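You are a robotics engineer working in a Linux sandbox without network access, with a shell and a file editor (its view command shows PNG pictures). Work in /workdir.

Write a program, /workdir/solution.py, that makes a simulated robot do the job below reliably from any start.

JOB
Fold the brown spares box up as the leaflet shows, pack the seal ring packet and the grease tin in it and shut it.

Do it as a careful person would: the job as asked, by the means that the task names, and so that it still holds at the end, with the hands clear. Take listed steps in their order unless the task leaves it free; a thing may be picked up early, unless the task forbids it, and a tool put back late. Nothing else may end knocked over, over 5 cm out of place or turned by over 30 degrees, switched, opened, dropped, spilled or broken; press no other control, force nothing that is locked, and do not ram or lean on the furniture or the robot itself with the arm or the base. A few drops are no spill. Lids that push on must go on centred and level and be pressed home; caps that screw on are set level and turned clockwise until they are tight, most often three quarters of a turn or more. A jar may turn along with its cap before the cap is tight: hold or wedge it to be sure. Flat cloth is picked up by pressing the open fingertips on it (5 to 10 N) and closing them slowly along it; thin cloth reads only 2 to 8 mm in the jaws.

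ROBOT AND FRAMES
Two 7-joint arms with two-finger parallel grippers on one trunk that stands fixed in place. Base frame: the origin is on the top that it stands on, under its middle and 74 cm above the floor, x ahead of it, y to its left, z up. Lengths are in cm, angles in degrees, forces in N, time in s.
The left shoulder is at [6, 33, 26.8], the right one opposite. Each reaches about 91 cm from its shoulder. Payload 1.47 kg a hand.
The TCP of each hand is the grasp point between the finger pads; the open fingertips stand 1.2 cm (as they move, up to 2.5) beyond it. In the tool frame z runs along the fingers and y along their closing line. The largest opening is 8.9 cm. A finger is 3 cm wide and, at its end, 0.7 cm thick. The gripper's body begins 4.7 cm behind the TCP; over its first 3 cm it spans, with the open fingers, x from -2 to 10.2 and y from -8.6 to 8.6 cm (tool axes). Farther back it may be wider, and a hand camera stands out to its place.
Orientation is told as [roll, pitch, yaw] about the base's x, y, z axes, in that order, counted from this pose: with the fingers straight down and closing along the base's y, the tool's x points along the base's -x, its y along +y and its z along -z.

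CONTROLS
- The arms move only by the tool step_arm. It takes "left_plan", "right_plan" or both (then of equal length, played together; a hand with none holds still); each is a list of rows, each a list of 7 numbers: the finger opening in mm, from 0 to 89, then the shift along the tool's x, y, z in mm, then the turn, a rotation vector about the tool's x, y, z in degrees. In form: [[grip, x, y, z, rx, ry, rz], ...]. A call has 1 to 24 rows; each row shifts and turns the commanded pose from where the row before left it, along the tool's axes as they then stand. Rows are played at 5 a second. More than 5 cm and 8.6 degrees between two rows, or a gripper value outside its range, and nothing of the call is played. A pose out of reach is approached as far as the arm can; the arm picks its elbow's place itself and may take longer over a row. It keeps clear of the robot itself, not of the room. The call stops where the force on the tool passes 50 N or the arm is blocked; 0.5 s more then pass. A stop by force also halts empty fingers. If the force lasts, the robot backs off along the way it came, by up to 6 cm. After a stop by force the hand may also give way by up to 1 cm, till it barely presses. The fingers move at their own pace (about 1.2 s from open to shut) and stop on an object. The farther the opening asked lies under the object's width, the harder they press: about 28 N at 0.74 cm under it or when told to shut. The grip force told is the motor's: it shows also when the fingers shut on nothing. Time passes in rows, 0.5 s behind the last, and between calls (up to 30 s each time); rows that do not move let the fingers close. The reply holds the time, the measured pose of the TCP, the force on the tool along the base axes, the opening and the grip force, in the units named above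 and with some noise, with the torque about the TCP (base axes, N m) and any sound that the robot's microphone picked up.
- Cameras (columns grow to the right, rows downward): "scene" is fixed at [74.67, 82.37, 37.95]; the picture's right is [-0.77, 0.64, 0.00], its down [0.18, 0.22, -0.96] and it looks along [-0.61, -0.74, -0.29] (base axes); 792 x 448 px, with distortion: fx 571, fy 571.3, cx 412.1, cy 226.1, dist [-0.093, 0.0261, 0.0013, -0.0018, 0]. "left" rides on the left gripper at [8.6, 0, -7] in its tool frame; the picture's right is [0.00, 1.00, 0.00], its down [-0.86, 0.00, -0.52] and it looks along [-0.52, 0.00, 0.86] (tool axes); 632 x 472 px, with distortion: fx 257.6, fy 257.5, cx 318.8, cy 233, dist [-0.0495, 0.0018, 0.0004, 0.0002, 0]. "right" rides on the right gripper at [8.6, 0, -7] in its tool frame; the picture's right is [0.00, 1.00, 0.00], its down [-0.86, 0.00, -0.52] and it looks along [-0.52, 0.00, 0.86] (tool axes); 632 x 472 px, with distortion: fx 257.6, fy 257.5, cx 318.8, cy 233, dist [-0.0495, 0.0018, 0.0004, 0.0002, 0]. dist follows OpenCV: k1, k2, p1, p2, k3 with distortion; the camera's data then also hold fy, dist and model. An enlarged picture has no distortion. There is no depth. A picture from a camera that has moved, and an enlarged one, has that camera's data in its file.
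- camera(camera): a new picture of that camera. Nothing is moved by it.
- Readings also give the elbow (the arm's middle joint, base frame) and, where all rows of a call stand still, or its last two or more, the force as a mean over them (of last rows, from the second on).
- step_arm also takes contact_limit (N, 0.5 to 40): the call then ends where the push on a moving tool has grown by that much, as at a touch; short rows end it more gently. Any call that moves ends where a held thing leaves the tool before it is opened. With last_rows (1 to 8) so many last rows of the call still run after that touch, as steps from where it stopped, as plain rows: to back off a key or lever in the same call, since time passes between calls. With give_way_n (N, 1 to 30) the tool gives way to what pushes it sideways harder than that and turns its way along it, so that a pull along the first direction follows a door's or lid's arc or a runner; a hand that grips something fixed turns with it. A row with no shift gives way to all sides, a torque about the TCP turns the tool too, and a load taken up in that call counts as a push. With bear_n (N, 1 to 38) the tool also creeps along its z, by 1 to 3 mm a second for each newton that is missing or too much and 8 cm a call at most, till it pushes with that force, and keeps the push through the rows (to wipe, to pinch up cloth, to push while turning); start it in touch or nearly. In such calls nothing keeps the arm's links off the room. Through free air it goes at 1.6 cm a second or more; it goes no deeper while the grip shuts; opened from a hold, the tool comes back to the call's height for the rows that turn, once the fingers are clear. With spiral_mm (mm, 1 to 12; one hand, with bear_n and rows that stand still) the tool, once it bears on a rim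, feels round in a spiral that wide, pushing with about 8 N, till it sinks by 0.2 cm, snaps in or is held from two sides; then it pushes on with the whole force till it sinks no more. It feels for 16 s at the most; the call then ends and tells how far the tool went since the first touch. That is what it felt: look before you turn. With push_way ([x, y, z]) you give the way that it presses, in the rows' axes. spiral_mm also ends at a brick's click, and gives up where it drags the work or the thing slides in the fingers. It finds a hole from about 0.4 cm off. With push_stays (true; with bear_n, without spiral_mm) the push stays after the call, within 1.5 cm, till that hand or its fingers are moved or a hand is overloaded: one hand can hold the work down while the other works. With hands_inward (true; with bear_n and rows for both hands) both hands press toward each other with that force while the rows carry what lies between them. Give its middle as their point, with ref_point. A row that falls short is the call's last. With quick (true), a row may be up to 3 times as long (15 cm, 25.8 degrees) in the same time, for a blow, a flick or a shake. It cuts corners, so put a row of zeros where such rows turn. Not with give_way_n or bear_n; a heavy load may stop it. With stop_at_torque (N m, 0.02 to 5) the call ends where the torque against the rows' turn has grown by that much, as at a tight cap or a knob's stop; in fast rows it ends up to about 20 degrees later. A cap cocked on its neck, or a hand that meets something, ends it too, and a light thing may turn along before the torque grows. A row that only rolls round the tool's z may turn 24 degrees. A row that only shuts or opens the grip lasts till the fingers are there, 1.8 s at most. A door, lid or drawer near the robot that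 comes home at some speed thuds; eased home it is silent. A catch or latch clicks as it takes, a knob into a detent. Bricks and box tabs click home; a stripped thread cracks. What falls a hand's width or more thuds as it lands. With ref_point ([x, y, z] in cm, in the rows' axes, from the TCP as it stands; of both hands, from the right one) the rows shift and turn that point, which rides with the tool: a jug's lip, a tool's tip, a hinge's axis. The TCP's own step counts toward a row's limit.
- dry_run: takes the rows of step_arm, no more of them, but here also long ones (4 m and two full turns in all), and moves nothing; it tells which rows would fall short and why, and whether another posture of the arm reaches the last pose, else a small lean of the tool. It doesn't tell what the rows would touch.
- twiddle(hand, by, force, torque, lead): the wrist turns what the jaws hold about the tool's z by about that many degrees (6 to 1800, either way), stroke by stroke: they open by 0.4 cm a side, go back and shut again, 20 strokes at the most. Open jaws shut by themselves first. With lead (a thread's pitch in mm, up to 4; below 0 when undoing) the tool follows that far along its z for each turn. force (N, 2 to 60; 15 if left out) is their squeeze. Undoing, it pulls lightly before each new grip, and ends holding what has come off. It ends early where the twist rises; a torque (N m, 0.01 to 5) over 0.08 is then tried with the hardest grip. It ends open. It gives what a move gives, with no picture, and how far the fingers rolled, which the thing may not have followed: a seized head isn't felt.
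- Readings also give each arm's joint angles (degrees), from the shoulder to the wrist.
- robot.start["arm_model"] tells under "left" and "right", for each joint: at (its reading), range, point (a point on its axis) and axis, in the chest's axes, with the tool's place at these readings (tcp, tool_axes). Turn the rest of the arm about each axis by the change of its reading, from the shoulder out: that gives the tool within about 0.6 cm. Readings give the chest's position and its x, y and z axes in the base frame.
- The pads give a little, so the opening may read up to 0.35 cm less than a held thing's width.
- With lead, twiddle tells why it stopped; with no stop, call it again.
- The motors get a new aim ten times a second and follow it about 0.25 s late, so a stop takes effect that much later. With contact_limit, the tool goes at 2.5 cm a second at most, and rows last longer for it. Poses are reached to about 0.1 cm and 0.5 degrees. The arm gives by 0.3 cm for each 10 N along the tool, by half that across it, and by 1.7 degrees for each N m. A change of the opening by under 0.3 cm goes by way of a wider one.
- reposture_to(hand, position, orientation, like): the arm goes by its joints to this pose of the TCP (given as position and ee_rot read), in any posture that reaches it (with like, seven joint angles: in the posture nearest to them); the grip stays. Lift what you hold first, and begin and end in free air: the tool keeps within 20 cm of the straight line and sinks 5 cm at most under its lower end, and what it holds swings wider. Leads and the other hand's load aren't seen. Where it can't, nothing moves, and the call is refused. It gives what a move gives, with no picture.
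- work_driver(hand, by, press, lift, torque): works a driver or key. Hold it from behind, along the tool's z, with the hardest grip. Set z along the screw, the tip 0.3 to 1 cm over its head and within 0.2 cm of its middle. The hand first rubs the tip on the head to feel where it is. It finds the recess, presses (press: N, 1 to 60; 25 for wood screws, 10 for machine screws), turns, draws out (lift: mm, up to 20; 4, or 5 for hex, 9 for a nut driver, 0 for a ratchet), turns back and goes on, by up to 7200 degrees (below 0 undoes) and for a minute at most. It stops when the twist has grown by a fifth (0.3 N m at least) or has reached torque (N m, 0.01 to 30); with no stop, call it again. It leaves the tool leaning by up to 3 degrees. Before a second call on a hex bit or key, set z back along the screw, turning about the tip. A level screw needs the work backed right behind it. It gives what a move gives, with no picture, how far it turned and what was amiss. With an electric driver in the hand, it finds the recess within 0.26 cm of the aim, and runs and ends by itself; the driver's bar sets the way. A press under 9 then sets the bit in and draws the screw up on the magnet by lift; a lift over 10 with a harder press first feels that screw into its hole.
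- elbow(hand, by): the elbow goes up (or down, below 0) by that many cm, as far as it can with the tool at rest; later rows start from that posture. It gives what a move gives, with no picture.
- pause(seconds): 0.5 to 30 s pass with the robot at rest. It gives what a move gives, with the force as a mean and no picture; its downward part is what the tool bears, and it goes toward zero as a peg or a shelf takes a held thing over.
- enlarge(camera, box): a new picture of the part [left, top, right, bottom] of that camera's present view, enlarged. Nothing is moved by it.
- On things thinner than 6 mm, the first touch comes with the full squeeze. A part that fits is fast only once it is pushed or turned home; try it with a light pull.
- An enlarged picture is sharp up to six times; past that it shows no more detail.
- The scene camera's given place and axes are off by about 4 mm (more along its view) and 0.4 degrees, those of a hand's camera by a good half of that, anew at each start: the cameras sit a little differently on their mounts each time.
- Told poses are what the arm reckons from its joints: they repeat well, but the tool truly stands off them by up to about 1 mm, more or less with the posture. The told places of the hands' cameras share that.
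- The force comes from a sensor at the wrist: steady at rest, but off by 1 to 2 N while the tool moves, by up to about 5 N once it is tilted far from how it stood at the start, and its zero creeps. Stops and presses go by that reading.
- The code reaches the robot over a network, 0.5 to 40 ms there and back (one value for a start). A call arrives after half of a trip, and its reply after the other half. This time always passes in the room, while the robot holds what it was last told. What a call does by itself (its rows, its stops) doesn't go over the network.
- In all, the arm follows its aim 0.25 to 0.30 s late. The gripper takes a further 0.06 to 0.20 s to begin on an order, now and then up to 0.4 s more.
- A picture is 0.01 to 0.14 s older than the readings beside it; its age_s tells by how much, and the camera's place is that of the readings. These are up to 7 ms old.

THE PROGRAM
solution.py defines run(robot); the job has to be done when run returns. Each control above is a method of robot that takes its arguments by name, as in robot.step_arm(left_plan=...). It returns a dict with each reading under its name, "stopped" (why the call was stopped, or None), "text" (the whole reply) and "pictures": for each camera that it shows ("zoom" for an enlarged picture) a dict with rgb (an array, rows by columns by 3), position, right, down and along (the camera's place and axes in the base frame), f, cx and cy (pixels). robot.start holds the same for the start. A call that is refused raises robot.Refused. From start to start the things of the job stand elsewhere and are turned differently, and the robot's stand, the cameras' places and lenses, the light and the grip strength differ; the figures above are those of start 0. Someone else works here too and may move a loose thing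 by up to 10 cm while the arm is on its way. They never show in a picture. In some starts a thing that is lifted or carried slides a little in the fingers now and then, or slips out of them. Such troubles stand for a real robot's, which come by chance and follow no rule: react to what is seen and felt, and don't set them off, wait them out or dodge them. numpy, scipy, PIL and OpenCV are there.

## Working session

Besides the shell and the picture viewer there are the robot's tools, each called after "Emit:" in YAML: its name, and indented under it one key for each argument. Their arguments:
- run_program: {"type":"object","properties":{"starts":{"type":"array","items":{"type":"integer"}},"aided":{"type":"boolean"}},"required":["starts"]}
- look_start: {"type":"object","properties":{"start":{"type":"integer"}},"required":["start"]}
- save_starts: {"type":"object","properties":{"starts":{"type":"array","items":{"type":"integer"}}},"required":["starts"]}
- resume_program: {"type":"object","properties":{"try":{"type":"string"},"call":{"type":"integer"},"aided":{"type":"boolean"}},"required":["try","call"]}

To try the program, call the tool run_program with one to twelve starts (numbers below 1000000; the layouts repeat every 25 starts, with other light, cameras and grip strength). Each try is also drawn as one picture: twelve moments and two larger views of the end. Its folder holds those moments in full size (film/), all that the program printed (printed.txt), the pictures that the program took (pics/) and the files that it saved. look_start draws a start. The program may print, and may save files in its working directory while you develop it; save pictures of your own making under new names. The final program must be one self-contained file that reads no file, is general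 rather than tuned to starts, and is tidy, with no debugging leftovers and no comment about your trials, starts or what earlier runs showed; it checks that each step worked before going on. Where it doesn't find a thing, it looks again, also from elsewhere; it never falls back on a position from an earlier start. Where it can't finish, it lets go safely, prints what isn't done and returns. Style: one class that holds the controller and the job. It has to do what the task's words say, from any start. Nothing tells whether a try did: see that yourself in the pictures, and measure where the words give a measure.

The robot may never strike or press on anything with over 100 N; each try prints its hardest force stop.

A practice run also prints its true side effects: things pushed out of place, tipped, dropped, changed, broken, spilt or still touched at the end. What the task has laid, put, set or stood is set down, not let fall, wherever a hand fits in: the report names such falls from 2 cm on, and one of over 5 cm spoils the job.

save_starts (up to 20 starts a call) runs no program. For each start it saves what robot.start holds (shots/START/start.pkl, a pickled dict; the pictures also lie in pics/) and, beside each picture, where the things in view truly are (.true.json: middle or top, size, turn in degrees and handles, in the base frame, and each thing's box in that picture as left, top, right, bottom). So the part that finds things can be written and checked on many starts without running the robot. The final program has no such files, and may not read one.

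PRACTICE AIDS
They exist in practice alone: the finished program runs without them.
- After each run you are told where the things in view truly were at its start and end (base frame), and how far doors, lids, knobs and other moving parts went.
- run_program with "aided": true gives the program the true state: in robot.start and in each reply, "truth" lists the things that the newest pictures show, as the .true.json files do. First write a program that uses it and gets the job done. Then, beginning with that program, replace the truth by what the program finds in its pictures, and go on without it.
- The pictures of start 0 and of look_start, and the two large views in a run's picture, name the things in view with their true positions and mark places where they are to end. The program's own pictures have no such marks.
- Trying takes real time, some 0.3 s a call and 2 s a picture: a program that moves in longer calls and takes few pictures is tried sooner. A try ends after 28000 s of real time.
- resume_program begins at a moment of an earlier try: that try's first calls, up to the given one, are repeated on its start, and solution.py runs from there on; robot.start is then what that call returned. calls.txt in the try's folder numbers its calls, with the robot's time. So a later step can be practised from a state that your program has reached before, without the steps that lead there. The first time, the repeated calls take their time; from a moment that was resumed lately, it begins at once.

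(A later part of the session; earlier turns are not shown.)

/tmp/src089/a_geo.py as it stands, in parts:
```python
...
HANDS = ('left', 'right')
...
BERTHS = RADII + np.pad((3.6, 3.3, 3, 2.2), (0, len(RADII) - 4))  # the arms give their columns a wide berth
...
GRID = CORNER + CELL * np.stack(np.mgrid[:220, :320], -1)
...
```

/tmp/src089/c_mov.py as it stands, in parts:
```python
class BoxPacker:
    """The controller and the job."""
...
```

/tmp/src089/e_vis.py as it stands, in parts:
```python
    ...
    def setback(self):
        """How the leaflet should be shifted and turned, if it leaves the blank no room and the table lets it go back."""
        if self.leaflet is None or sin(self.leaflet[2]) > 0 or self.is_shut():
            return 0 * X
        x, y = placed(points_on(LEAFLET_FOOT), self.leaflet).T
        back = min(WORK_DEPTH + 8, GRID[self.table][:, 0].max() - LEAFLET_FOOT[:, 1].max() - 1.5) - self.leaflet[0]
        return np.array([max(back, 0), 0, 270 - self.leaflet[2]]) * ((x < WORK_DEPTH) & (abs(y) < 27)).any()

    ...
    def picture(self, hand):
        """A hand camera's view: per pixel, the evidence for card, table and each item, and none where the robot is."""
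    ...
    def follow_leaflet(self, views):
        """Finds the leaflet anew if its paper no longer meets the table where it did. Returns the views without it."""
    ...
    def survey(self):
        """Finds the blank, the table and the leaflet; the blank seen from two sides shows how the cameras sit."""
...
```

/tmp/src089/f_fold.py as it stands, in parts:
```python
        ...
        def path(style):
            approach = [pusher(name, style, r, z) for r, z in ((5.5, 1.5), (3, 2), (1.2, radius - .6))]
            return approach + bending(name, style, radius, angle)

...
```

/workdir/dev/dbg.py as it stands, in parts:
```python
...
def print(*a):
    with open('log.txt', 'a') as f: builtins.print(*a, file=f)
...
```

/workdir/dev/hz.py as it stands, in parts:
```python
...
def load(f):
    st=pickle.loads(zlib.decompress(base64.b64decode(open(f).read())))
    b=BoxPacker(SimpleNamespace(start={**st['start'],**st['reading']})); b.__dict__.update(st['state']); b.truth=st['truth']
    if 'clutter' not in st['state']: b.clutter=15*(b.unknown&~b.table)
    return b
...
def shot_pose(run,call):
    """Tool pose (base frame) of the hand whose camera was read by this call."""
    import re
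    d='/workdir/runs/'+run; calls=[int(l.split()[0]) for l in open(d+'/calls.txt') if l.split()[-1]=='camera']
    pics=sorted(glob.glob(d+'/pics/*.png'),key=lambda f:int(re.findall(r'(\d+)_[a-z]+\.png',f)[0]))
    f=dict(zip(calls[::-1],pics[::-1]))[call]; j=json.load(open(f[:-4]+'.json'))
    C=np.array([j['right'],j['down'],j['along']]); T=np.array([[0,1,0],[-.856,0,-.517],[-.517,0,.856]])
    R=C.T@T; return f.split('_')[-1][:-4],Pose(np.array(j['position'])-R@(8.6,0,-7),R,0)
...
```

View /workdir/runs/089_start161/film.png

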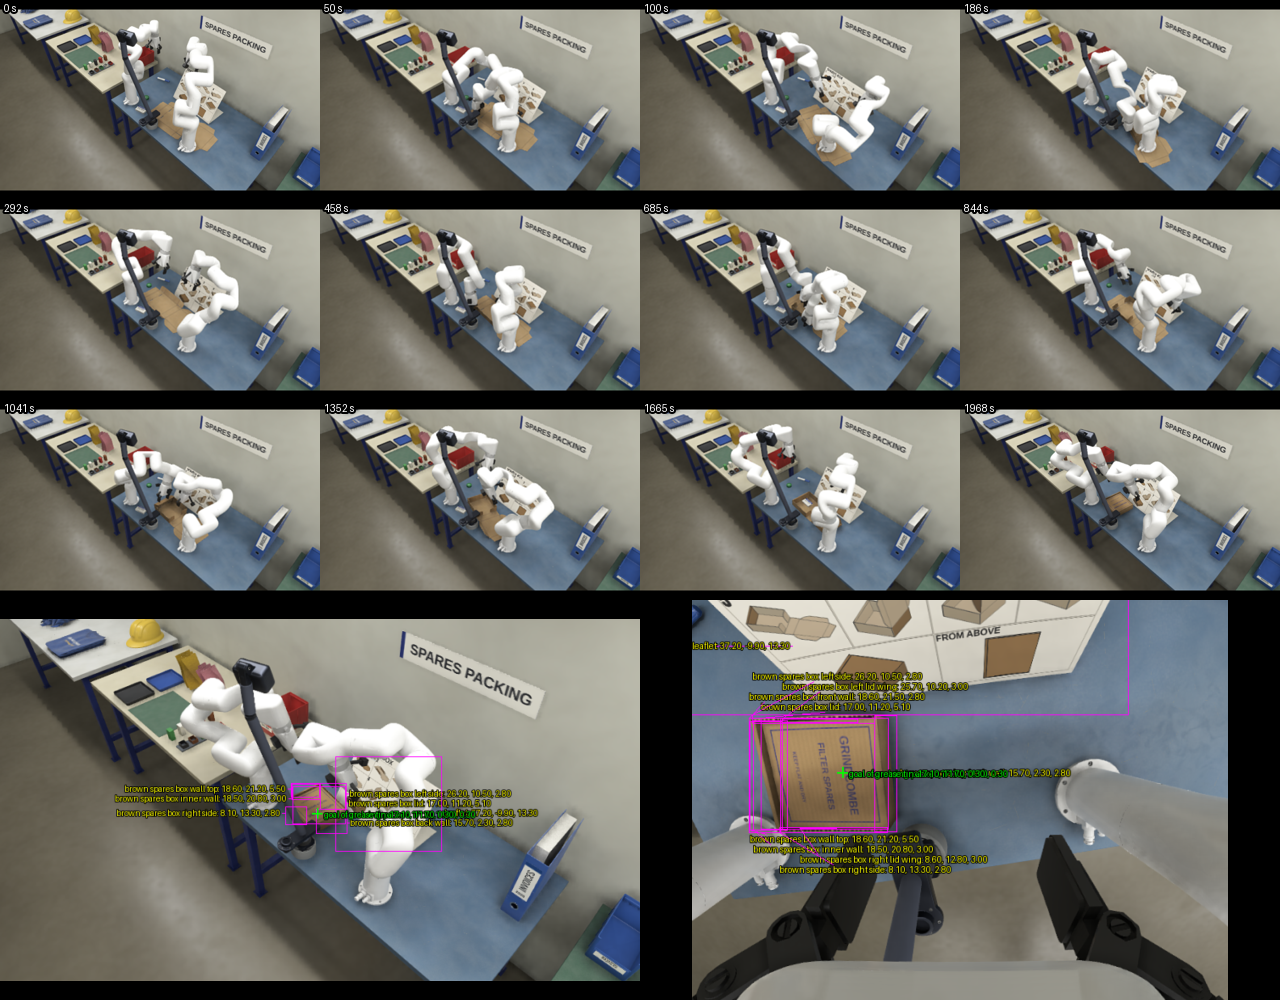

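```bash
cd /workdir; cat dev/vw.py | head -50; cat dev/vis.py | head -40; ls dev; cat dev/mk; sed -n 1,110p src/a_geo.py
```

```text
import sys; sys.path.insert(0,'/workdir/dev')
from hz import *
def views_of(f):
    V=pickle.loads(zlib.decompress(open(f,'rb').read())); b=load(re.sub(r'v(\d+)\.vw',r's\1.st',f)); post=dict(b.__dict__); b.__dict__.update({k:v for k,v in V['prior'].items() if v is not None and k!='white'})
    vs=[]
    for h,s in zip(HANDS,V['shots']):
        s['rgb']=cv2.imdecode(s['rgb'],1); b.robot=SimpleNamespace(camera=lambda camera:{'pictures':{h:s}}); vs.append(b.picture(h)); vs[-1].rgb=s['rgb']
        vs[-1].und=cv2.undistort(s['rgb'],np.r_[np.c_[np.diag(vs[-1].focus),vs[-1].centre],[Z]],np.array(s['dist'],float))
    return b,vs,V
if __name__=='__main__':
    from vis import mont
    ims=[]
    for f in sys.argv[3:]:
        b,vs,V=views_of(f)
        for v in vs:
            im=v.und[:,:,::-1].copy()
            for m,c in ((v.evidence['card']>0,(0,255,0)),(~v.seen,(255,0,255))):
                cv2.drawContours(im,cv2.findContours(m.astype('u1'),cv2.RETR_LIST,cv2.CHAIN_APPROX_NONE)[0],-1,c,1)
            ims.append(im[:380,40:-40])
    mont(ims,'/tmp/a.png',int(sys.argv[1]),int(sys.argv[2]))
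import cv2,numpy as np,json,glob,sys
def load(f):
    c=json.load(open(f[:-4]+'.json')); c={k:(np.array(v) if isinstance(v,list) else v) for k,v in c.items()}; c['rgb']=cv2.imread(f)[:,:,::-1].copy(); return c
def proj(c,P):
    d=np.asarray(P,float)-c['position']; z=d@c['along']; x=d@c['right']/z; y=d@c['down']/z
    if c.get('dist') is not None:
        k1,k2,p1,p2,k3=c['dist']; r2=x*x+y*y; k=1+k1*r2+k2*r2*r2
        x,y=x*k+2*p1*x*y+p2*(r2+2*x*x), y*k+p1*(r2+2*y*y)+2*p2*x*y
        z=np.where(r2>4,-1,z)
    return np.stack([x*c['f']+c['cx'],y*c.get('fy',c['f'])+c['cy']],-1),z
def ortho(c,x0,x1,y0,y1,s,z=0.3):
    X,Y=np.meshgrid(np.arange(x0,x1,1/s),np.arange(y0,y1,1/s),indexing='ij')
    uv,d=proj(c,np.stack([X,Y,X*0+z],-1)); uv[d<=0]=-10
    return cv2.remap(c['rgb'],uv[...,0].astype('f'),uv[...,1].astype('f'),cv2.INTER_CUBIC)
def mont(files,out,cols=3,w=632):
    ims=[]
    for f in files:
        a=cv2.imread(f) if isinstance(f,str) else f
        h=int(w*472/632); k=min(w/a.shape[1],h/a.shape[0]); a=cv2.resize(a,None,fx=k,fy=k,interpolation=cv2.INTER_AREA)
        if isinstance(f,str): cv2.putText(a,f.split('/')[-1][:-4],(3,14),0,0.5,(0,255,255),1)
        ims.append(a)
    H=max(a.shape[0] for a in ims); W=max(a.shape[1] for a in ims)
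    ims=[cv2.copyMakeBorder(a,0,H-a.shape[0],0,W-a.shape[1],0) for a in ims]
    while len(ims)%cols: ims.append(ims[0]*0)
    cv2.imwrite(out,np.vstack([np.hstack(ims[i:i+cols]) for i in range(0,len(ims),cols)]))
if __name__=='__main__':
    mont(sys.argv[3:],'/tmp/a.png',int(sys.argv[1]),int(sys.argv[2]))
base.py
bump.py
c
cal.py
cal2.py
dbg.py
e1.py
e2.py
e3.py
e4.py
e5.py
e6.py
e7.py
e8.py
e9.py
ed.py
f
flow.py
fold.py
gl.py
hm.py
hz.py
it.py
kin.py
l
lf.py
mk
mot.py
ov.py
pc
plan.py
roll.py
routes.py
s
start.py
sv.py
track.py
tv.py
vis.py
vw.py
x_edge.py
x_fail.py
x_up.py
#!/bin/bash
# dev/mk [until-label | max attempts] [state-file] [extra.py]   |   dev/mk final
cd /workdir; cat src/*.py > solution.py
if [ "$1" != final ]; then echo "UNTIL='$1'; STATE='$( [ -n "$2" ] && cat $2)'" >> solution.py; cat dev/dbg.py $3 >> solution.py; fi
python3 -m py_compile solution.py
"""Folds the spares box from its flat blank, packs the packet and the tin in it and shuts it.

Lengths are in cm, angles in degrees, forces in N and finger openings in mm. All handwork is written in the box frame:
its origin is the middle of the box's base, u runs across it away from the robot and v toward the lid.
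"""
import re
from collections import Counter, namedtuple
from contextlib import suppress
from functools import partial
from itertools import chain, product
from types import SimpleNamespace

import cv2
import numpy as np
from scipy import ndimage
from scipy.spatial import KDTree
from scipy.spatial.transform import Rotation

Pose = namedtuple('Pose', 'p R g')                          # TCP, tool axes, finger opening
Panel = namedtuple('Panel', 'parent out hinge outline')     # the crease lies `hinge` from the origin along `out`
Way = namedtuple('Way', 'style path key', defaults=[0])     # one way to play a role; like keys go together best
Part = namedtuple('Part', 'hand style path key posture room cost balls')  # a way as one arm would go it
Step = namedtuple('Step', 'label done action creases item', defaults=[(), None])

HANDS = ('left', 'right')
OTHER = {'left': 'right', 'right': 'left'}
X, Y, Z = np.eye(3)
DOWN = np.diag([-1., 1., -1.])

# Balls that cover the right arm at zero readings, from its foot: (link, x, y, z, radius). The left is its mirror image.
LINK_BALLS = np.array([
    (0, 0, 0, 5, 5), (0, 0, 0, 10, 4.8), (0, 0, 0, 15, 4.8), (0, 0, 0, 21, 4.8), (0, 0, 0, 26.8, 6.8), (0, 0, 5, 26.8, 5),
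    (1, 0, 10.5, 26.8, 5.3), (1, 0, 10.5, 33, 4.8), (1, 0, 10, 39, 5), (1, 0, 5, 39, 4.5), (1, 0, 0, 39.5, 5),
    (1, 0, 0, 46, 4.5), (2, 0, 0, 51, 6.5), (2, 5.25, 0, 56, 7), (2, 5.25, -4.5, 56, 6.6), (3, 5.25, -9, 56, 7),
    (3, 1.5, -9, 60.5, 6.6), (3, -2.5, -8.5, 65, 6.8), (3, -2.5, -4, 65, 6.3), (3, -2.5, 0, 66, 6.6),
    (3, -2.5, 0, 72, 6.2), (4, -2.5, -1, 77, 4), (4, -2.5, -6, 83, 3.3), (4, -2.5, -6, 90.4, 4),
    (5, -2.5, 2, 90.4, 4.5), (5, -6, 3, 90.4, 4.2), (5, -10.1, 0, 89, 4.8), (5, -10.1, 0, 95, 4.3),
    (5, -10.1, 0, 100, 4.3)])
# Balls that cover a hand, in its tool frame: (x, y, z, radius, share of the opening that adds to y).
HAND_BALLS = np.array([
    (0, 2.2, -10, 3.6, 0), (0, -2.2, -10, 3.6, 0), (-3.8, 0, -10, 2.8, 0), (9.2, 0, -8, 2.9, 0), (6.5, 0, -12, 2, 0),
    (0, 3.3, -5.5, 2, .4), (0, -3.3, -5.5, 2, -.4), (0, .3, -2, 1.5, .5), (0, -.3, -2, 1.5, -.5),
    (0, 0, .3, 1.2, .5), (0, 0, .3, 1.2, -.5)])
LINKS, RADII = LINK_BALLS[:, 0].astype(int), np.r_[LINK_BALLS[:, 4], HAND_BALLS[:, 3]]
BERTHS = RADII + np.pad((3.6, 3.3, 3, 2.2), (0, len(RADII) - 4))  # the arms give their columns a wide berth
COLUMN, MOVING, UPPER_ARM, ELBOW, WRIST, HAND = slice(5), slice(5, None), slice(12), 13, slice(22, 29), slice(29, None)
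# The pole between the arms: (x, y, z, radius).
POLE_BALLS = np.array([(0, 0, 2, 4.9), (5.3, 0, 10, 3), (1.5, 0, 9, 3.5), (-3, 0, 10, 3), (-7, 0, 10, 3.5)]
                      + [(.2 - .268 * z, 0, 11.4 + z, 2.4) for z in range(3, 75, 3)])
FLANGE, POLE_FOOT, ROOM_BEHIND, ELBOW_RESERVE = 6.3, 3.6, 27, np.array([0, 0, 0, 8, 0, 0, 0])
AMPLE, ENOUGH = 3., 1.                  # room around a working arm
TRAVEL_ROOM = 6, 3, 3, 3, 2, 2, .5       # room around a travelling arm, in the order of clearance()

# Maps of the table: cell size, the place of the first cell, and the place of every cell.
CELL, CORNER = .5, np.array([-40., -80.])
GRID = CORNER + CELL * np.stack(np.mgrid[:220, :320], -1)
LEVELS = np.arange(48, dtype='f')


def band(v0, v1, half0, half1):
    return np.array([(-half0, v0), (half0, v0), (half1, v1), (-half1, v1)], float)


def ring(radius, count):
    angles = np.linspace(0, 2 * np.pi, count, endpoint=False)
    return radius * np.c_[np.cos(angles), np.sin(angles)]


def blank_panels():
    """The panels of the flat blank, each after its parent. The base and the back wall seesaw on the table."""
    ear = np.array([(9.43, 9.3), (14.2, 9.3), (14.2, 13.35), (13.2, 15.3), (9.43, 15.3)])
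    wall = np.array([(9.15, -9.4), (14.36, -9.4), (14.36, 9.4), (9.15, 9.4)])
    wing = np.array([(8.65, 15.65), (10.65, 16.5), (11.85, 18), (13.1, 20.9), (13.1, 30.8), (8.65, 32.55)])
    panels = {'base': Panel(None, -Y, -9.65, band(-9.65, 9.65, 9.15, 9.15)),
              'front wall': Panel('base', -Y, 9.65, band(-9.65, -14.95, 9.28, 9.28)),
              'wall top': Panel('front wall', -Y, 14.95, band(-14.95, -15.65, 9.28, 8.85)),
              'inner wall': Panel('wall top', -Y, 15.65, band(-15.65, -20.8, 8.85, 8.53)),
              'back wall': Panel(None, Y, 9.65, band(9.65, 15, 9.1, 9.1)),
              'lid': Panel('back wall', Y, 15, band(15, 33.3, 8.68, 8.68)),
              'flap': Panel('lid', Y, 33.3, band(33.3, 37.7, 8.1, 6.95))}
    for side, s in (('far', 1), ('near', -1)):
        panels[f'{side} side'] = Panel('base', s * X, 9.15, wall * (s, 1))
        panels[f'{side} front ear'] = Panel(f'{side} side', -Y, 9.3, ear * (s, -1))
        panels[f'{side} back ear'] = Panel(f'{side} side', Y, 9.3, ear * (s, 1))
        panels[f'{side} wing'] = Panel('lid', s * X, 8.65, wing * (s, 1))
    return panels


def points_on(outline):
    """The corners of an outline and points 1 cm apart within it."""
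    low, high = outline.min(0), outline.max(0)
    inner = [p for p in product(*map(np.arange, low + .1, high)) if cv2.pointPolygonTest(outline.astype('f'), p, 0) > 0]
    return np.r_[outline, inner]


PANELS = blank_panels()
WIDTH = {name: (panel.outline @ panel.out[:2]).max() - panel.hinge for name, panel in PANELS.items()}
SAMPLES = {name: points_on(panel.outline) for name, panel in PANELS.items()}
SIDES, WINGS = ('far side', 'near side'), ('far wing', 'near wing')
FRONT_EARS, BACK_EARS = ('near front ear', 'far front ear'), ('far back ear', 'near back ear')
FRONT, SEESAW, SPINE = ('front wall', 'wall top', 'inner wall'), ('base', 'back wall'), ('base', 'back wall', 'lid')
BACK_CREASE = np.array([0, 9.65, .15])
CARD, RIM = .3, 5.5
SET_SHARE = .58  # of a bend, this much stays when the card springs back
ITEMS = {'seal ring packet': band(-2.6, 2.6, 4.25, 4.25), 'grease tin': ring(2.55, 16)}
ITEM_HEIGHT, ITEM_WIDTH = 1.8, 51
LEAFLET, LEAFLET_FOOT, LEAFLET_SLOPE = band(0, 14.5, 21, 21), band(0, 19.5, 21, 21), 1.88
WORK_DEPTH = 31.8  # how much free table the blank needs ahead of the robot
```

```bash
cd /workdir; cat runs/089_start161/pics/007_left.json; echo; ls runs/089_start161/pics | head -20; cat dev/hz.py; cat dev/dbg.py
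```

```text
{"position": [33.04, 20.0, 47.61], "right": [0.0006, 1.0, 0.0003], "down": [0.9977, -0.0006, -0.0674], "along": [-0.0674, 0.0003, -0.9977], "f": 257.6, "cx": 318.8, "cy": 233.0, "fy": 257.5, "dist": [-0.0495, 0.0018, 0.0004, 0.0002, 0], "model": "radial", "age_s": 0.026}
000_left.json
000_left.png
000_right.json
000_right.png
000_scene.json
000_scene.png
007_left.json
007_left.png
008_right.json
008_right.png
019_left.json
019_left.png
020_right.json
020_right.png
032_left.json
032_left.png
033_right.json
033_right.png
035_left.json
035_left.png
import glob,json,pickle,sys,time,os
os.environ['OMP_NUM_THREADS']=os.environ['OPENBLAS_NUM_THREADS']='1'
exec(''.join(open(f).read() for f in sorted(glob.glob('/workdir/src/*.py'))))
np.set_printoptions(precision=1,suppress=True,linewidth=190)
def make(k):
    T={x['name']:x for f in glob.glob('/workdir/shots/%d/pics/*.true.json'%k) for x in json.load(open(f))['things']}
    b=BoxPacker(SimpleNamespace(start=pickle.load(open('/workdir/shots/%d/start.pkl'%k,'rb'))))
    P=lambda n:np.r_[T[n]['centre'][:2],T[n]['yaw']] if n in T else np.r_[25,-30*b.mirror,0.]
    b.place=P('brown spares box'); b.mirror=np.sign(cos(b.place[2])); b.place[2]=(b.place[2]+90)%360-90
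    b.items={n:P(n) for n in ITEMS}
    if 'leaflet' in T: l=P('leaflet'); b.leaflet=np.r_[placed(np.array([[0,-9.6]]),l)[0],l[2]]; far=b.leaflet[0]+21
    else: b.leaflet=np.r_[b.place[0]-27,b.place[1],90]; far={1:37,2:37,4:37,10:37,20:37,22:37,23:37,6:42,7:27,15:27}.get(k,32)
    b.table=(GRID[...,0]<far)&(GRID[...,1]*b.mirror>-{15:75,20:67,2:52,6:52,10:52,24:70}.get(k,47 if far>35 else 42)); b.clutter=34*((GRID[...,1]*b.mirror>46)&((GRID[...,0]>28)&(far>45)|(GRID[...,0]<-5)&(GRID[...,1]>55)))
    return b
AFTER={1:dict.fromkeys(SIDES,50),3:dict.fromkeys(SIDES,86),7:{**dict.fromkeys(FRONT_EARS+BACK_EARS,88),**dict.fromkeys(SIDES,80)},8:dict.fromkeys(SIDES,86),9:dict.fromkeys(SIDES+FRONT,90),13:dict.fromkeys(WINGS,48),15:dict.fromkeys(WINGS,92),16:{'flap':77}}
def advance(b,i):
    b.angle.update(AFTER.get(i+1,{})); b.locked=i>=9
    if i==16:
        n='seal ring packet'; s=b.free_spots(n)[2]; A,o=b.frame(b.place); b.items[n]=np.r_[A[:2,:2]@s[:2]+o[:2],b.place[2]+90]; b.packed.add(n)
if __name__=='__main__' and sys.argv[0].endswith('hz.py'):
  for k in map(int,sys.argv[1:]):
    b=make(k); out=[]; t=time.time()
    for i,s in enumerate(b.steps()[1:-2]):
        b.map_room([s.item]); out.append(b.plan(next(s.action()))[0]); advance(b,i)
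    print('%2d'%k,' '.join('%4.1f'%x if x>-5 else '  --' for x in out),b.place,'%.0fs'%(time.time()-t),flush=True)
import zlib,base64
def load(f):
    st=pickle.loads(zlib.decompress(base64.b64decode(open(f).read())))
    b=BoxPacker(SimpleNamespace(start={**st['start'],**st['reading']})); b.__dict__.update(st['state']); b.truth=st['truth']
    if 'clutter' not in st['state']: b.clutter=15*(b.unknown&~b.table)
    return b
def why(b,h,q=None,field=None):
    q=b.posture(h) if q is None else q; B=b.body(h,q); out=[]
    def near(A,C,ia=0):
        d=length(A[:,None,:3]-C[:,:3])-A[:,3:]-C[:,3]; i,j=np.unravel_index(d.argmin(),d.shape); return '%.1f(%d,%d)'%(d.min(),i+ia,j)
    f=free_around(b.room if field is None else field,B[5:,:3])-B[5:,3]
    print(h,q[0],'other',near(B[5:],b.body(OTHER[h]),5),'pole',near(B[5:],POLE_BALLS,5),'wrist',near(B[WRIST],B[UPPER_ARM],22),'hand',near(B[HAND],B[UPPER_ARM],29),'field %.1f(%d)'%(f.min(),f.argmin()+5))

def shot_pose(run,call):
    """Tool pose (base frame) of the hand whose camera was read by this call."""
    import re
    d='/workdir/runs/'+run; calls=[int(l.split()[0]) for l in open(d+'/calls.txt') if l.split()[-1]=='camera']
    pics=sorted(glob.glob(d+'/pics/*.png'),key=lambda f:int(re.findall(r'(\d+)_[a-z]+\.png',f)[0]))
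    f=dict(zip(calls[::-1],pics[::-1]))[call]; j=json.load(open(f[:-4]+'.json'))
    C=np.array([j['right'],j['down'],j['along']]); T=np.array([[0,1,0],[-.856,0,-.517],[-.517,0,.856]])
    R=C.T@T; return f.split('_')[-1][:-4],Pose(np.array(j['position'])-R@(8.6,0,-7),R,0)
def before(run,call):
    ns=[int(f.split('/s')[-1][:-3]) for f in glob.glob(f'/workdir/runs/{run}/s*.st')]; return load(f'/workdir/runs/{run}/s%d.st'%max(n for n in ns if n<call))

import pickle, time, base64, zlib, builtins, traceback
np.set_printoptions(precision=1, suppress=True, linewidth=200)
def print(*a):
    with open('log.txt', 'a') as f: builtins.print(*a, file=f)
def short(n): return {'flap':'FL','front wall':'FW','far wing':'fG','near wing':'nG'}.get(n) or ''.join(w[0] if w in('far','near') else w[0].upper() for w in n.split())
KEEP='slipped squared white mount place mirror angle creased locked clicks items packed leaflet leaflet_home table clutter bare'.split()
class Counting:
    def __init__(s, robot, n): s.r, s.n, s.truth, s.shots = robot, n, {}, []; s.start, s.Refused = robot.start, robot.Refused
    def __getattr__(s, name):
        def call(**kw):
            s.n += 1
            try: r = getattr(s.r, name)(**kw)
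            except s.Refused as e: s.n -= 1; print('   refused', s.n, kw.get('hand'), np.round(kw.get('like',0)), str(e)[:70]); raise
            t = r.get('truth') or []
            for x in (t.get('things') if isinstance(t, dict) else t): s.truth[x['name'].replace('brown spares box', '').strip() or 'box'] = x
            for k, x in s.truth.items():
                if 'centre' in x and 'now' not in x and k not in ('box', 'inside', *ITEMS):
                    c = np.r_[x['centre'], x.get('yaw', 0) / 5]; o = s.__dict__.setdefault('was', {}).setdefault(k, c)
                    if abs(c - o).max() > .25: print('   BUMP', s.n, k, c - o, name, kw.get('hand'), *[np.array(q[h + '_joint angles']) for h in HANDS if kw.get('hand', h) == h for q in (s.__dict__.get('last', s.start), r) if 'left_position' in q]); s.was[k] = c
            prev = s.__dict__.get('last', s.start)
            if 'left_position' in r: s.last = r
            if r.get('stopped') and kw.get('contact_limit') != 3: print('   STOP', s.n, name, r['stopped'][:110], *[h[0] + str(np.array(r[h + '_contact_force'])) + 'z%.1f' % r[h + '_position'][2] for h in HANDS], *([np.array(r[kw['hand'] + '_joint angles']), np.array(kw['like'])] if 'like' in kw else []))
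            if 'like' in kw and abs(np.array(r[kw['hand'] + '_joint angles']) - kw['like']).max() > 12: print('   DEV', s.n, kw['hand'], np.array(prev[kw['hand'] + '_joint angles']).round(), np.round(kw['like']), np.array(r[kw['hand'] + '_joint angles']).round())
            if 'short' in r['text']: print('   SHORT', s.n, [l[-75:] for l in r['text'].split('\n') if 'short' in l][:1])
            for l in r['text'].split('\n'):
                if 'heard' in l: print('   ', l)
            if name == 'camera': s.shots.append(r['pictures'][kw['camera']])
            return r
        return call
class Dbg(BoxPacker):
    def __init__(s, robot):
        st = pickle.loads(zlib.decompress(base64.b64decode(STATE))) if STATE else None
        r = Counting(robot, st['n'] if st else 0)
        if st: r.start = {**st['start'], **st['reading'], **{k:v for k,v in robot.start.items() if k!='arm_model'}}
        BoxPacker.__init__(s, r); s.inside = False; s.t0=time.time()
        if st: s.__dict__.update({k:v for k,v in st['state'].items() if v is not None})
        s.resumed = bool(st)
        if st and 'clutter' not in st['state']: s.clutter = 15 * (s.unknown & ~s.table)
        if st and 'creased' not in st['state']:
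            s.creased = {n for n in PANELS if s.angle[n] > 60}; s.robot.truth = st['truth']; s.angle.update(s.true_angles())
    def true_angles(s):
        T = s.robot.truth; m = {'far': 'right', 'near': 'left'} if s.mirror > 0 else {'far': 'left', 'near': 'right'}
        name = lambda n: ' '.join(m.get(w, {'wing': 'lid wing', 'flap': 'lid flap'}.get(w, w)) for w in n.split())
        A = {n: T[name(n)]['now'] for n in PANELS if name(n) in T}; A['base'] = T.get('box', {}).get('tilt', 0)
        if 'back wall' in A: A['back wall'] -= A['base']
        return A if T else {}
    def true_place(s):
        T = s.robot.truth
        if 'back wall' not in T: return np.full(3, np.nan)
        a = heading(T['back wall']['axis']); a = (a + 90) % 360 - 90
        return np.r_[placed(np.array([[0, -9.65]]), np.r_[T['back wall']['pivot'][:2], a])[0], a]
    def report(s):
        A = s.true_angles(); T = s.robot.truth; old = getattr(s, 'old', {})
        show = [n for n in PANELS if (abs(A.get(n, s.angle[n]) - old.get(n, (0,0))[0]) > 3 or abs(s.angle[n] - old.get(n, (0,0))[1]) > 6)]
        s.old = {**old, **{n: (A.get(n, s.angle[n]), s.angle[n]) for n in show}}
        items = [n[0] + ('?' if p is None else str(p[:2] - T[n]['centre'][:2])) for n, p in s.items.items() if p is None or n in T and length(p[:2] - T[n]['centre'][:2]) > .5]
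        print('  #%d t%.0f' % (s.robot.n, s.reading['t']), s.place, 'err', s.place - s.true_place(), ' '.join('%s=%.0f/%.0f' % (short(n), s.angle[n], A.get(n, np.nan)) for n in show), *items)
        keep = lambda d: {k: v for k, v in d.items() if k not in ('pictures', 'truth')}
        open('s%d.st' % s.robot.n, 'wb').write(base64.b64encode(zlib.compress(pickle.dumps(dict(n=s.robot.n, start=keep(s.robot.start), reading=keep(s.reading), truth=T, state={k: getattr(s, k, None) for k in KEEP})))))
    def survey(s):
        if s.resumed: return s.white or s.inspect(())
        BoxPacker.survey(s); print('table', GRID[s.table].min(0), GRID[s.table].max(0), 'leaflet', s.leaflet, list(s.items.values())); s.report()
    def inspect(s, *a):
        s.inside = False; prior = pickle.loads(pickle.dumps({k: getattr(s, k, None) for k in KEEP}))
        try: BoxPacker.inspect(s, *a)
        finally:
            s.report()
            shots=[{**x,'rgb':cv2.imencode('.jpg',x['rgb'],[cv2.IMWRITE_JPEG_QUALITY,97,cv2.IMWRITE_JPEG_SAMPLING_FACTOR,cv2.IMWRITE_JPEG_SAMPLING_FACTOR_444])[1]} for x in s.robot.shots[-2:]]; s.robot.shots.clear()
            open('v%d.vw' % s.robot.n, 'wb').write(zlib.compress(pickle.dumps(dict(prior=prior, creases=a, shots=shots, angles=s.true_angles(), place=s.true_place()))))
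    def attempt(s, step, may_move):
        s.count = getattr(s, 'count', Counter()); s.count[step.label] += 1
        if step.label == UNTIL or str(s.count.total() - 1) == UNTIL or s.count[step.label] > (20 if 'move' in step.label else 5 if step.item else 3) or s.robot.n > 1250: raise SystemExit
        print(step.label.upper()); s.label = step.label; BoxPacker.attempt(s, step, may_move)
    def follow_leaflet(s, v):
        a = s.leaflet; r = BoxPacker.follow_leaflet(s, v)
        if a is not None and (s.leaflet != a).any(): print('  leaflet err?', s.leaflet - a)
        return r
    def fit_box(s, *a):
        r = BoxPacker.fit_box(s, *a); s.fits = getattr(s, 'fits', [])[:3] + [r[0]]; return r
    def plan(s, *a):
        r = BoxPacker.plan(s, *a); s.last_room = r[0]; return r
    def better_place(s, step, room):
        t = time.time(); p = BoxPacker.better_place(s, step, room); print('  room %.1f -> ' % room, p, '%.1f %.0fs' % (s.last_room, time.time() - t)); return p
    def undisturbed(s, step, tol):
        n, p, b = s.robot.n + 2, s.place, s.items.get(step.item); s.fits = []; r = BoxPacker.undisturbed(s, step, tol); a = s.items.get(step.item)
        if not r: print('  disturbed', n, s.place - p, *([a if a is None else a - b] if step.item else []))
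        return r
    def descend(s, parts, step):
        print('  room %.1f' % s.last_room, [(p.hand[0], p.style[0] if isinstance(p.style,tuple) and callable(p.style[-1]) else getattr(p.style,'args',p.style)) for p in parts]); r = BoxPacker.descend(s, parts, step); s.inside = r; s.seen = s.true_angles()
        return r
    def move(s, paths, *a, **kw):
        try: return BoxPacker.move(s, paths, *a, **kw)
        finally:
            if s.inside:
                A = s.true_angles(); ch = [n for n in A if abs(A[n] - s.seen.get(n, 0)) > 2]; s.seen.update({n: A[n] for n in ch})
                print('     .', s.robot.n, *[h[0] + str(s.force(h)) for h in HANDS if h in paths or length(s.force(h)) > 2], *['g%.1f' % s.measured(h).g for h in paths if s.measured(h).g > 1], ' '.join('%s=%.0f' % (short(n), A[n]) for n in ch), s.true_place() - s.place if A else '')
def run(robot):
    b = Dbg(robot)
    try: b.run()
    except SystemExit: pass
    except Exception: print(traceback.format_exc()[-900:])
    print('END t%.0f real %.0f cpu %.0f'%(b.reading['t'],time.time()-b.t0,time.process_time()))
```

```bash
cd /workdir; cat > dev/rp.py <<'EOF'
"""replay vision on a clean run's pictures"""
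import sys; sys.path.insert(0,'/workdir/dev')
from hz import *
import vis
def pics_of(run):
    d=glob.glob('/workdir/runs/'+run+'*')[0]
    calls=[int(l.split()[0]) for l in open(d+'/calls.txt') if l.split()[-1]=='camera']
    pics=sorted(glob.glob(d+'/pics/*.png'),key=lambda f:int(re.findall(r'(\d+)_[a-z]+\.png',f)[0]))
    return dict(sorted(zip(calls[::-1],pics[::-1])))
class Rp(BoxPacker):
    def __init__(s,run):
        BoxPacker.__init__(s,SimpleNamespace(start=pickle.load(open('/workdir/shots/0/start.pkl','rb'))))
        s.pics=pics_of(run); s.queue=list(s.pics)[::2]
    def views(s,c):
        out=[]
        for k,h in enumerate(HANDS):
            sh=vis.load(s.pics[c+k]); s.robot=SimpleNamespace(camera=lambda camera:{'pictures':{h:sh}}); out.append(s.picture(h)); out[-1].rgb=sh['rgb']
        return out
    def look(s,*a,**k): return s.views(s.queue.pop(0))
    def body(s,hand,posture=None,radii=BERTHS): return BoxPacker.body(s,hand,posture,radii)[:5]
    def high(s,c): return all(json.load(open(s.pics[c+k][:-4]+'.json'))['position'][2]>36 for k in (0,1))
if __name__=='__main__':
    for run in sys.argv[2:]:
        b=Rp(run); b.survey(); print(run,'place',b.place,'leaflet',b.leaflet,'table',GRID[b.table].min(0),GRID[b.table].max(0),b.items,b.setback())
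        for c in b.queue:
            if c>int(sys.argv[1]): break
            if b.high(c):
                b.follow_leaflet(b.views(c)); print(c,b.leaflet,b.setback())
            else: print(c,'  hands',*[shot_pose(glob.glob('/workdir/runs/'+run+'*')[0].split('/')[-1],c+k)[1].p for k in (0,1)])
EOF
python3 dev/rp.py 260 089_start161
```

```text
089_start161 place [ 16.9  -8.4 183.4] leaflet [ 34.  -10.5 268. ] table [ -7. -80.] [62.5 47. ] {'seal ring packet': array([  3.7,  18.1, 104. ]), 'grease tin': array([16.4, 26.2,  5. ])} [0. 0. 0.]
25   hands [ 28.3 -15.7  10.8] [12.1  5.1 10.6]
28   hands [ 28.3 -15.7   3.4] [12.   5.1  3.3]
38 [ 34.  -10.5 268. ] [0. 0. 0.]
46   hands [ 25.3 -24.1  10.8] [13.1  1.4 10.6]
49   hands [ 25.2 -24.2   3.3] [13.1  1.3  3.3]
60 [ 34.  -10.5 268. ] [0. 0. 0.]
69   hands [20.4 -1.6 10.7] [ 23.6 -26.1  10.6]
72   hands [20.4 -1.6  3.4] [ 23.7 -26.1   3.3]
82 [ 34.  -10.5 268. ] [0. 0. 0.]
89   hands [-0.6 -9.7 10.4] [ 30.8 -21.   10.2]
92   hands [-0.6 -9.7  2.9] [ 30.9 -20.9   2.9]
111 [ 34.  -10.5 268. ] [0. 0. 0.]
116   hands [17.7 26.  10. ] [ 27.  -32.1  33.1]
119   hands [17.6 25.9  4.7] [ 27.  -32.1  33.8]
129 [ 34.  -10.5 268. ] [0. 0. 0.]
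135   hands [26.8 32.  33.2] [22.9 23.1  9.9]
138   hands [26.8 32.  33.8] [22.9 23.1  3.4]
152 [ 34.  -10.5 268. ] [0. 0. 0.]
157   hands [ 27.1 -14.1  10.2] [ 26.9 -32.1  33.1]
160   hands [ 27.  -14.1   3.8] [ 27.  -32.2  33.6]
171 [ 34.  -10.5 268. ] [0. 0. 0.]
180   hands [39.2 18.2  9.8] [22.   8.1  9.7]
183   hands [39.2 18.2  4.4] [22.   8.2  3.3]
204 [ 34.  -10.5 268. ] [0. 0. 0.]
212   hands [23.  14.9 10.1] [ 6.1 12.4  9.7]
215   hands [22.9 15.   3.6] [ 5.9 12.4  4.4]
232 [ 34.  -10.5 268. ] [0. 0. 0.]
239   hands [26.9 32.  33.2] [31.   5.3 10.6]
242   hands [26.9 32.  33.8] [30.9  5.1  4.3]
254 [ 34.  -10.5 268. ] [0. 0. 0.]
```

```bash
cd /workdir; python3 dev/rp.py 1200 089_start161 | tail -n +29 | awk '{ if ($2=="hands") { if (last!="h") printf "%s\n", $0; last="h" } else { print; last="" } }' | cut -c1-70
```

```text
239   hands [26.9 32.  33.2] [31.   5.3 10.6]
254 [ 34.  -10.5 268. ] [0. 0. 0.]
263   hands [ 9.4 10.3 10.4] [21.9 -6.7  9.9]
284 [ 34.  -10.5 268. ] [0. 0. 0.]
289   hands [30.6 -7.  10.7] [ 27.  -32.2  33.1]
302 [ 34.  -10.5 268. ] [0. 0. 0.]
307   hands [35.8 16.9 10.5] [21.3  2.4  9.7]
329 [ 34.  -10.5 268. ] [0. 0. 0.]
334   hands [26.8 32.1 33.2] [12.4  9.8 10.5]
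347 [ 34.  -10.5 268. ] [0. 0. 0.]
355   hands [21.8 12.7  9.8] [30.  -6.8 10. ]
376 [ 34.  -10.5 268. ] [0. 0. 0.]
383   hands [29.1  3.5 10.7] [ 26.9 -32.2  33.1]
396 [ 34.  -10.5 268. ] [0. 0. 0.]
403   hands [20.7  6.3 10. ] [ 6.3 -9.3 10.2]
424 [ 34.  -10.5 268. ] [0. 0. 0.]
433   hands [29.3 15.  10.3] [ 27.6 -34.3  10.2]
446 [ 34.  -10.5 268. ] [0. 0. 0.]
453   hands [29.3 15.  10.2] [ 27.5 -34.5  10. ]
467 [ 34.  -10.5 268. ] [0. 0. 0.]
476   hands [29.2 15.  10.3] [ 27.7 -34.2  10.2]
489 [ 34.  -10.5 268. ] [0. 0. 0.]
496   hands [29.2 15.4 10.1] [ 27.5 -34.2  10.2]
510 [ 34.  -10.5 268. ] [0. 0. 0.]
520   hands [29.2 15.4 10.1] [ 27.6 -34.6   9.9]
535 [ 34.  -10.5 268. ] [0. 0. 0.]
546   hands [29.1 15.  10.3] [ 27.5 -34.2  10.2]
558 [ 34.  -10.5 268. ] [0. 0. 0.]
568   hands [29.6  6.8 10.7] [10.4  7.6 10.6]
588 [ 34.  -10.5 268. ] [0. 0. 0.]
597   hands [25.5 24.2 10.5] [28.4 -6.  10.6]
625 [ 34.  -10.5 268. ] [0. 0. 0.]
632   hands [25.2 12.2 14.1] [ 19.4 -24.2  10. ]
666 [ 34.  -10.5 268. ] [0. 0. 0.]
675   hands [24.2  8.4 10.5] [ 27.  -32.2  33.1]
698 [ 34.  -10.5 268. ] [0. 0. 0.]
705   hands [27.  32.  33.2] [14.8  5.9 10.6]
719 [ 34.  -10.5 268. ] [0. 0. 0.]
727   hands [27.2 21.4 10.1] [20.6 -4.3 10.1]
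765 [ 34.  -10.5 268. ] [0. 0. 0.]
772   hands [26.8 32.  33.2] [15.8 16.1 19.7]
786 [ 34.  -10.5 268. ] [0. 0. 0.]
791   hands [ -3.7 -11.6  19.4] [ 26.  -20.   19.3]
815 [ 34.  -10.5 268. ] [0. 0. 0.]
820   hands [26.9 32.  33.2] [10.8 11.9 21.7]
835 [ 34.  -10.5 268. ] [0. 0. 0.]
846   hands [19.8 -3.2 16.9] [ 32.4 -15.5  18.8]
866 [ 34.  -10.5 268. ] [0. 0. 0.]
873   hands [26.8 32.  33.2] [17.1 17.9 21.7]
886 [ 34.  -10.5 268. ] [0. 0. 0.]
895   hands [  5.  -18.1  14.9] [ 22.  -24.6  24.1]
915 [ 34.  -10.5 268. ] [0. 0. 0.]
921   hands [ 29.5 -16.1  23.6] [ 22.3 -34.3  10.5]
942 [ 34.  -10.5 268. ] [0. 0. 0.]
949   hands [26.9 32.  33.2] [ 4.5 17.2 11.2]
961 [ 34.  -10.5 268. ] [0. 0. 0.]
967   hands [26.9 32.  33.2] [ 8.2 13.  15.8]
982 [ 34.  -10.5 268. ] [0. 0. 0.]
989   hands [29.6 37.6  9.9] [ 26.9 -32.1  33.2]
1006 [ 34.  -10.5 268. ] [0. 0. 0.]
1011   hands [26.8 32.  33.2] [15.  12.2 19.7]
1024 [ 34.  -10.5 268. ] [0. 0. 0.]
1032   hands [28.5 21.8 10.1] [ 23.5 -28.7  10.5]
1045 [ 34.  -10.5 268. ] [0. 0. 0.]
1053   hands [29.2 21.9 10.1] [ 20.5 -28.3  10.4]
1091 [ 34.  -10.5 268. ] [0. 0. 0.]
1096   hands [26.9 32.  33.2] [24.3  9.2 21.7]
1112 [ 34.  -10.5 268. ] [0. 0. 0.]
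1123   hands [36.3 14.4 12.1] [ 34.6 -35.2  10.2]
1141 [ 27.  -10.5 268. ] [12.8  0.   2. ]
```

```bash
cd /workdir; dev/pc 089_start161 4 480 396 397 424 425 436 437 558 559 1112 1113 1141 1142
```

```text
(no output)
```

View /tmp/a.png

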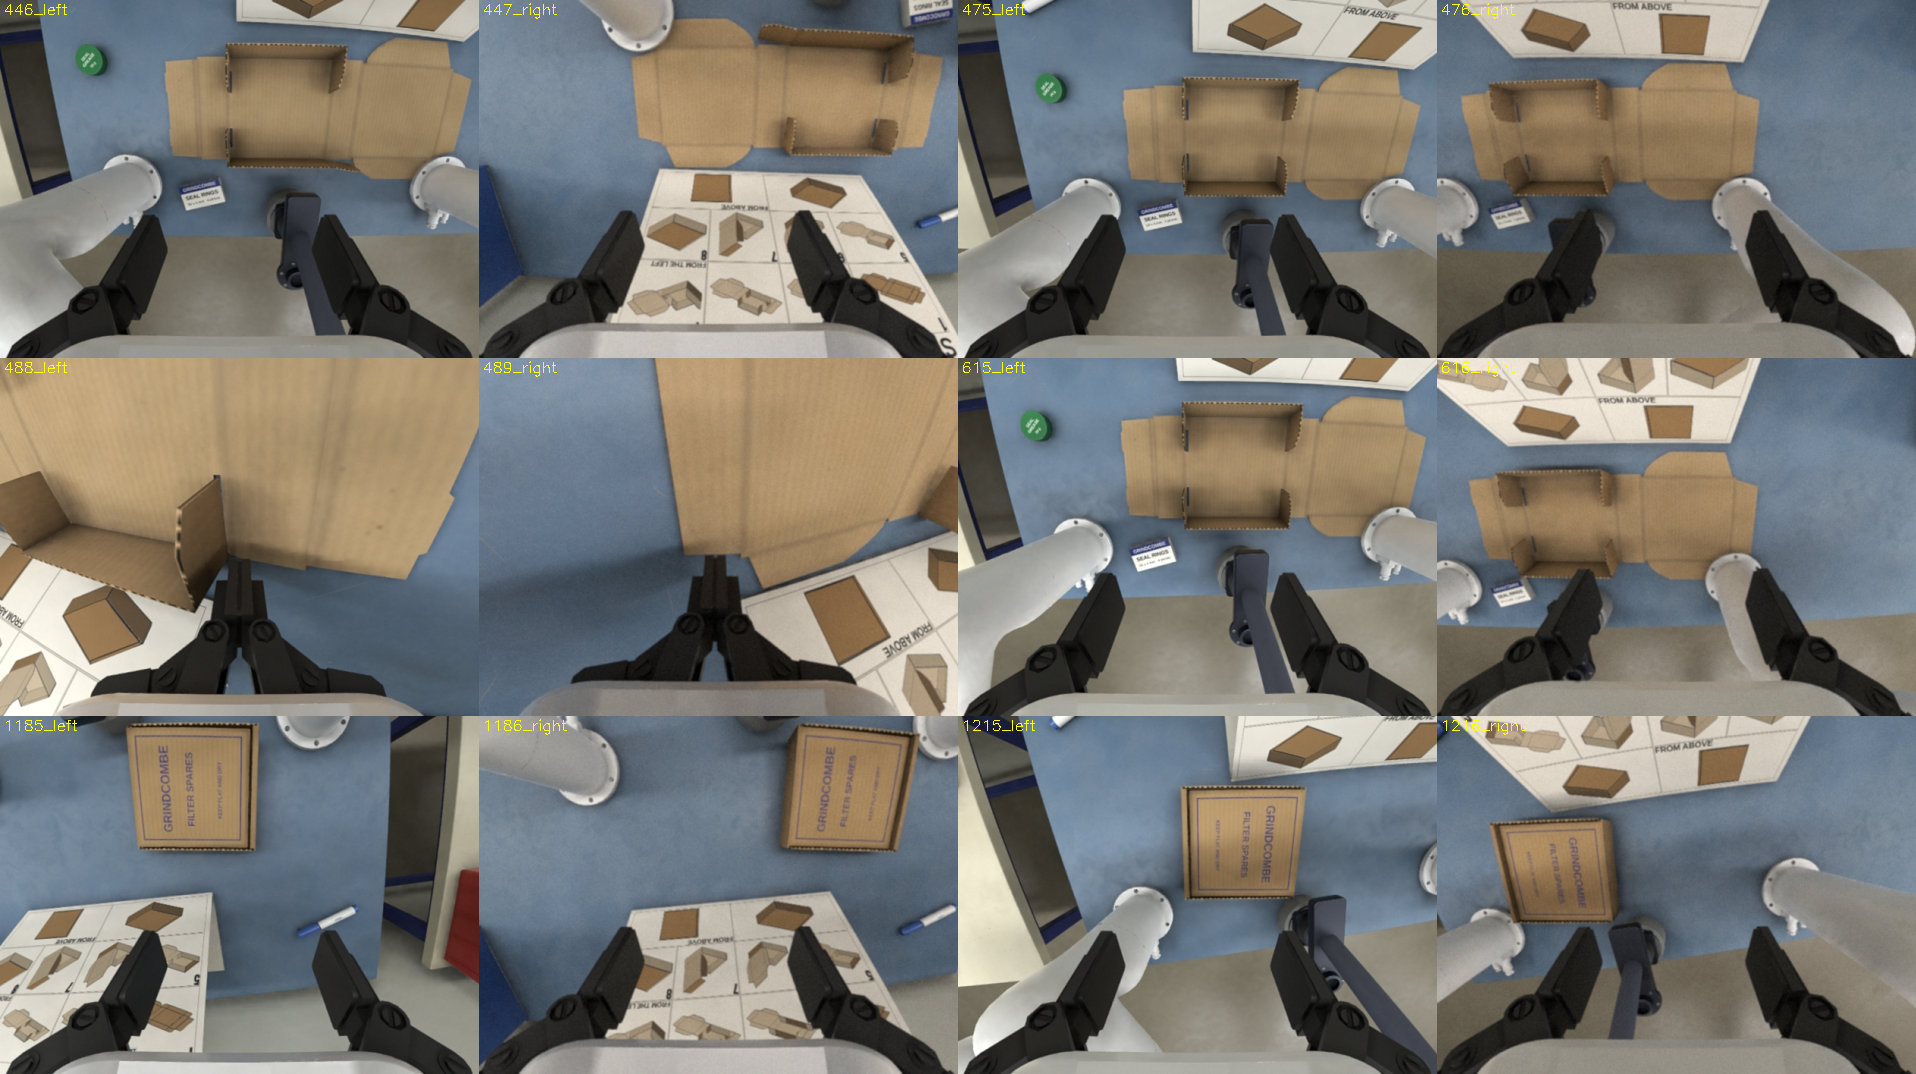

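```bash
cd /workdir; nproc; for d in runs/*; do n=$(ls $d/*.vw 2>/dev/null | wc -l); [ $n -gt 8 ] && echo -n "${d#runs/}:$n "; done; echo; grep -l "leaflet err" runs/*/log.txt | while read f; do echo $f $(grep "leaflet err" $f | cut -c15- | tr -d '\n' | tr -s ' '); done | cut -c1-200; grep -h "BUMP.*leaflet" runs/*/log.txt | awk '{print}' | grep -v "step_arm None" | cut -c1-80 | head -20; sed -n '/^def from_above/,/^def climb/p' src/a_geo.py
```

```text
2
049_start10:20 052_start10:21 054_start10:25 056_start10:15 057_start0:25 057_start10:53 057_start14:24 057_start16:32 057_start18:27 057_start20:22 057_start6:21 059_start10:21 059_start14:38 059_start16:24 059_start18:19 059_start20:39 059_start6:21 060_start0:36 060_start1:94 060_start18:29 060_start2:16 060_start20:12 060_start4:13 060_start5:11 063_start1:34 063_start18:43 063_start2:23 063_start20:20 063_start3:34 063_start5:43 063_start8:36 063_start9:37 065_start0:27 065_start11:29 065_start13:31 065_start15:26 065_start17:41 065_start21:26 065_start7:16 065_start9:30 069_start32:26 069_start34:29 069_start36:36 069_start37:16 069_start40:38 069_start41:43 069_start43:36 069_start44:23 071_start29:23 071_start30:27 071_start31:23 071_start35:24 071_start37:24 071_start39:26 071_start40:24 071_start47:24 071_start48:25 073_start59:33 073_start60:12 073_start61:35 073_start63:27 073_start66:26 073_start67:25 073_start68:13 075_start49:34 076_start51:26 076_start52:22 076_start53:26 076_start69:23 076_start70:20 076_start72:26 076_start74:36 077_start80:32 077_start83:26 077_start86:35 077_start88:25 077_start90:25 077_start93:31 077_start95:21 077_start99:38 081_start100:23 081_start107:28 081_start112:22 081_start115:27 081_start120:20 081_start121:31 081_start83:25 088_start134:30 088_start139:26 
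runs/075_start49/log.txt [ 0. -1. 2.]
runs/076_start53/log.txt [-6. 0. 0.] [6. 0. 0.]
runs/077_start80/log.txt [ 0. 1. -2.]
runs/077_start83/log.txt [0. 2. 0.] [0. 5. 0.] [ 0. -5. 0.] [0. 5. 0.]
runs/077_start86/log.txt [1. 0. 2.]
runs/077_start99/log.txt [10. 0. 0.]
runs/081_start115/log.txt [ 0. 0. -2.] [ 1. -2. 0.] [-1. 2. 0.] [0. 0. 4.] [ 0. 0. -2.]
runs/081_start121/log.txt [-8. 0. 0.] [8. 0. 0.]
runs/081_start83/log.txt [0. 3. 0.]
   BUMP 183 leaflet [ 0.3 -0.1  0.   0. ] reposture_to right [ 136.1   42.9 -125
   BUMP 198 leaflet [ 0.7  0.   0.  -0.2] reposture_to left [ 34.  -35.3 -23.2 1
   BUMP 349 leaflet [-5.5  3.9  0.   0.4] reposture_to right [  36.9  -34.6   -7
   BUMP 350 leaflet [ 0.9  0.9  0.  -0.8] reposture_to right [  59.2  -10.8  -32
   BUMP 361 leaflet [-0.2  3.2  0.   0.4] reposture_to left [ 148.5    3.9 -129.
   BUMP 363 leaflet [ 0.3  0.2  0.  -0.2] reposture_to left [ 155.3  -27.4  -96.
   BUMP 338 leaflet [-4.9 -4.7  0.  -3.6] reposture_to right [  25.9  -42.6   -8
   BUMP 339 leaflet [ 1.  -0.5  0.   0. ] reposture_to right [  36.9  -26.9  -17
   BUMP 374 leaflet [ 3.5  0.2  0.  -0.6] reposture_to right [  42.1  -41.6  -13
   BUMP 105 leaflet [ 1.2  0.4  0.  -0.6] reposture_to left [-60.7  15.8  93.3 1
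   BUMP 502 leaflet [ 0.6  0.1  0.  -0.2] reposture_to right [  22.4  -16.1    1
   BUMP 139 leaflet [ 0.4 -0.2  0.   0.2] reposture_to right [ -85.3   22.4  105
   BUMP 140 leaflet [ 0.5 -0.2  0.   0.2] reposture_to right [  -6.2  -13.5   25
   BUMP 113 leaflet [1.  0.2 0.  0.2] reposture_to right [  39.8  -53.9  -46.3  
   BUMP 287 leaflet [-1.3 -6.4  0.  -0.6] reposture_to right [  63.6  -28.   -37
   BUMP 110 leaflet [0.1 0.3 0.  0.2] reposture_to right [ 62.4 -39.6 -71.  135.
def from_above(views, kind, z):
    """A map of where `kind` is (above 0) and is not (below 0) seen at the height z."""
    maps = [cv2.remap(view.evidence[kind], project(view, at_height(GRID, z)).astype('f'), None, cv2.INTER_LINEAR)
            for view in views]
    return np.clip(sum(maps), -1, 1)


def support(views, kind, solids):
    """How many more pixels speak for than against `kind` being where the solids are."""
    masks = [silhouette(view, solids) for view in views]
    return sum(cv2.mean(view.evidence[kind], mask)[0] * cv2.countNonZero(mask) for view, mask in zip(views, masks))


def best_match(evidence, outlines, surround, turns):
    """The share of agreeing cells, and the place, where a map best shows the outlines with nothing in their surround."""
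    half, best = int(length(np.concatenate(outlines + surround)).max() / CELL) + 1, (-1, None)
    for angle in turns:
        inner, outer = (drawn((2 * half + 1,) * 2, [placed(o, (0, 0, angle))[:, ::-1] / CELL + half for o in shapes])
                        for shapes in (outlines, outlines + surround))
        score = cv2.filter2D(evidence.astype('f'), -1, (2. * inner - outer) / outer.sum(), borderType=cv2.BORDER_CONSTANT)
        if score.max() > best[0]:
            best = score.max(), np.r_[GRID.reshape(-1, 2)[score.argmax()], angle]
    return best


def climb(score, values, steps, halvings):
```

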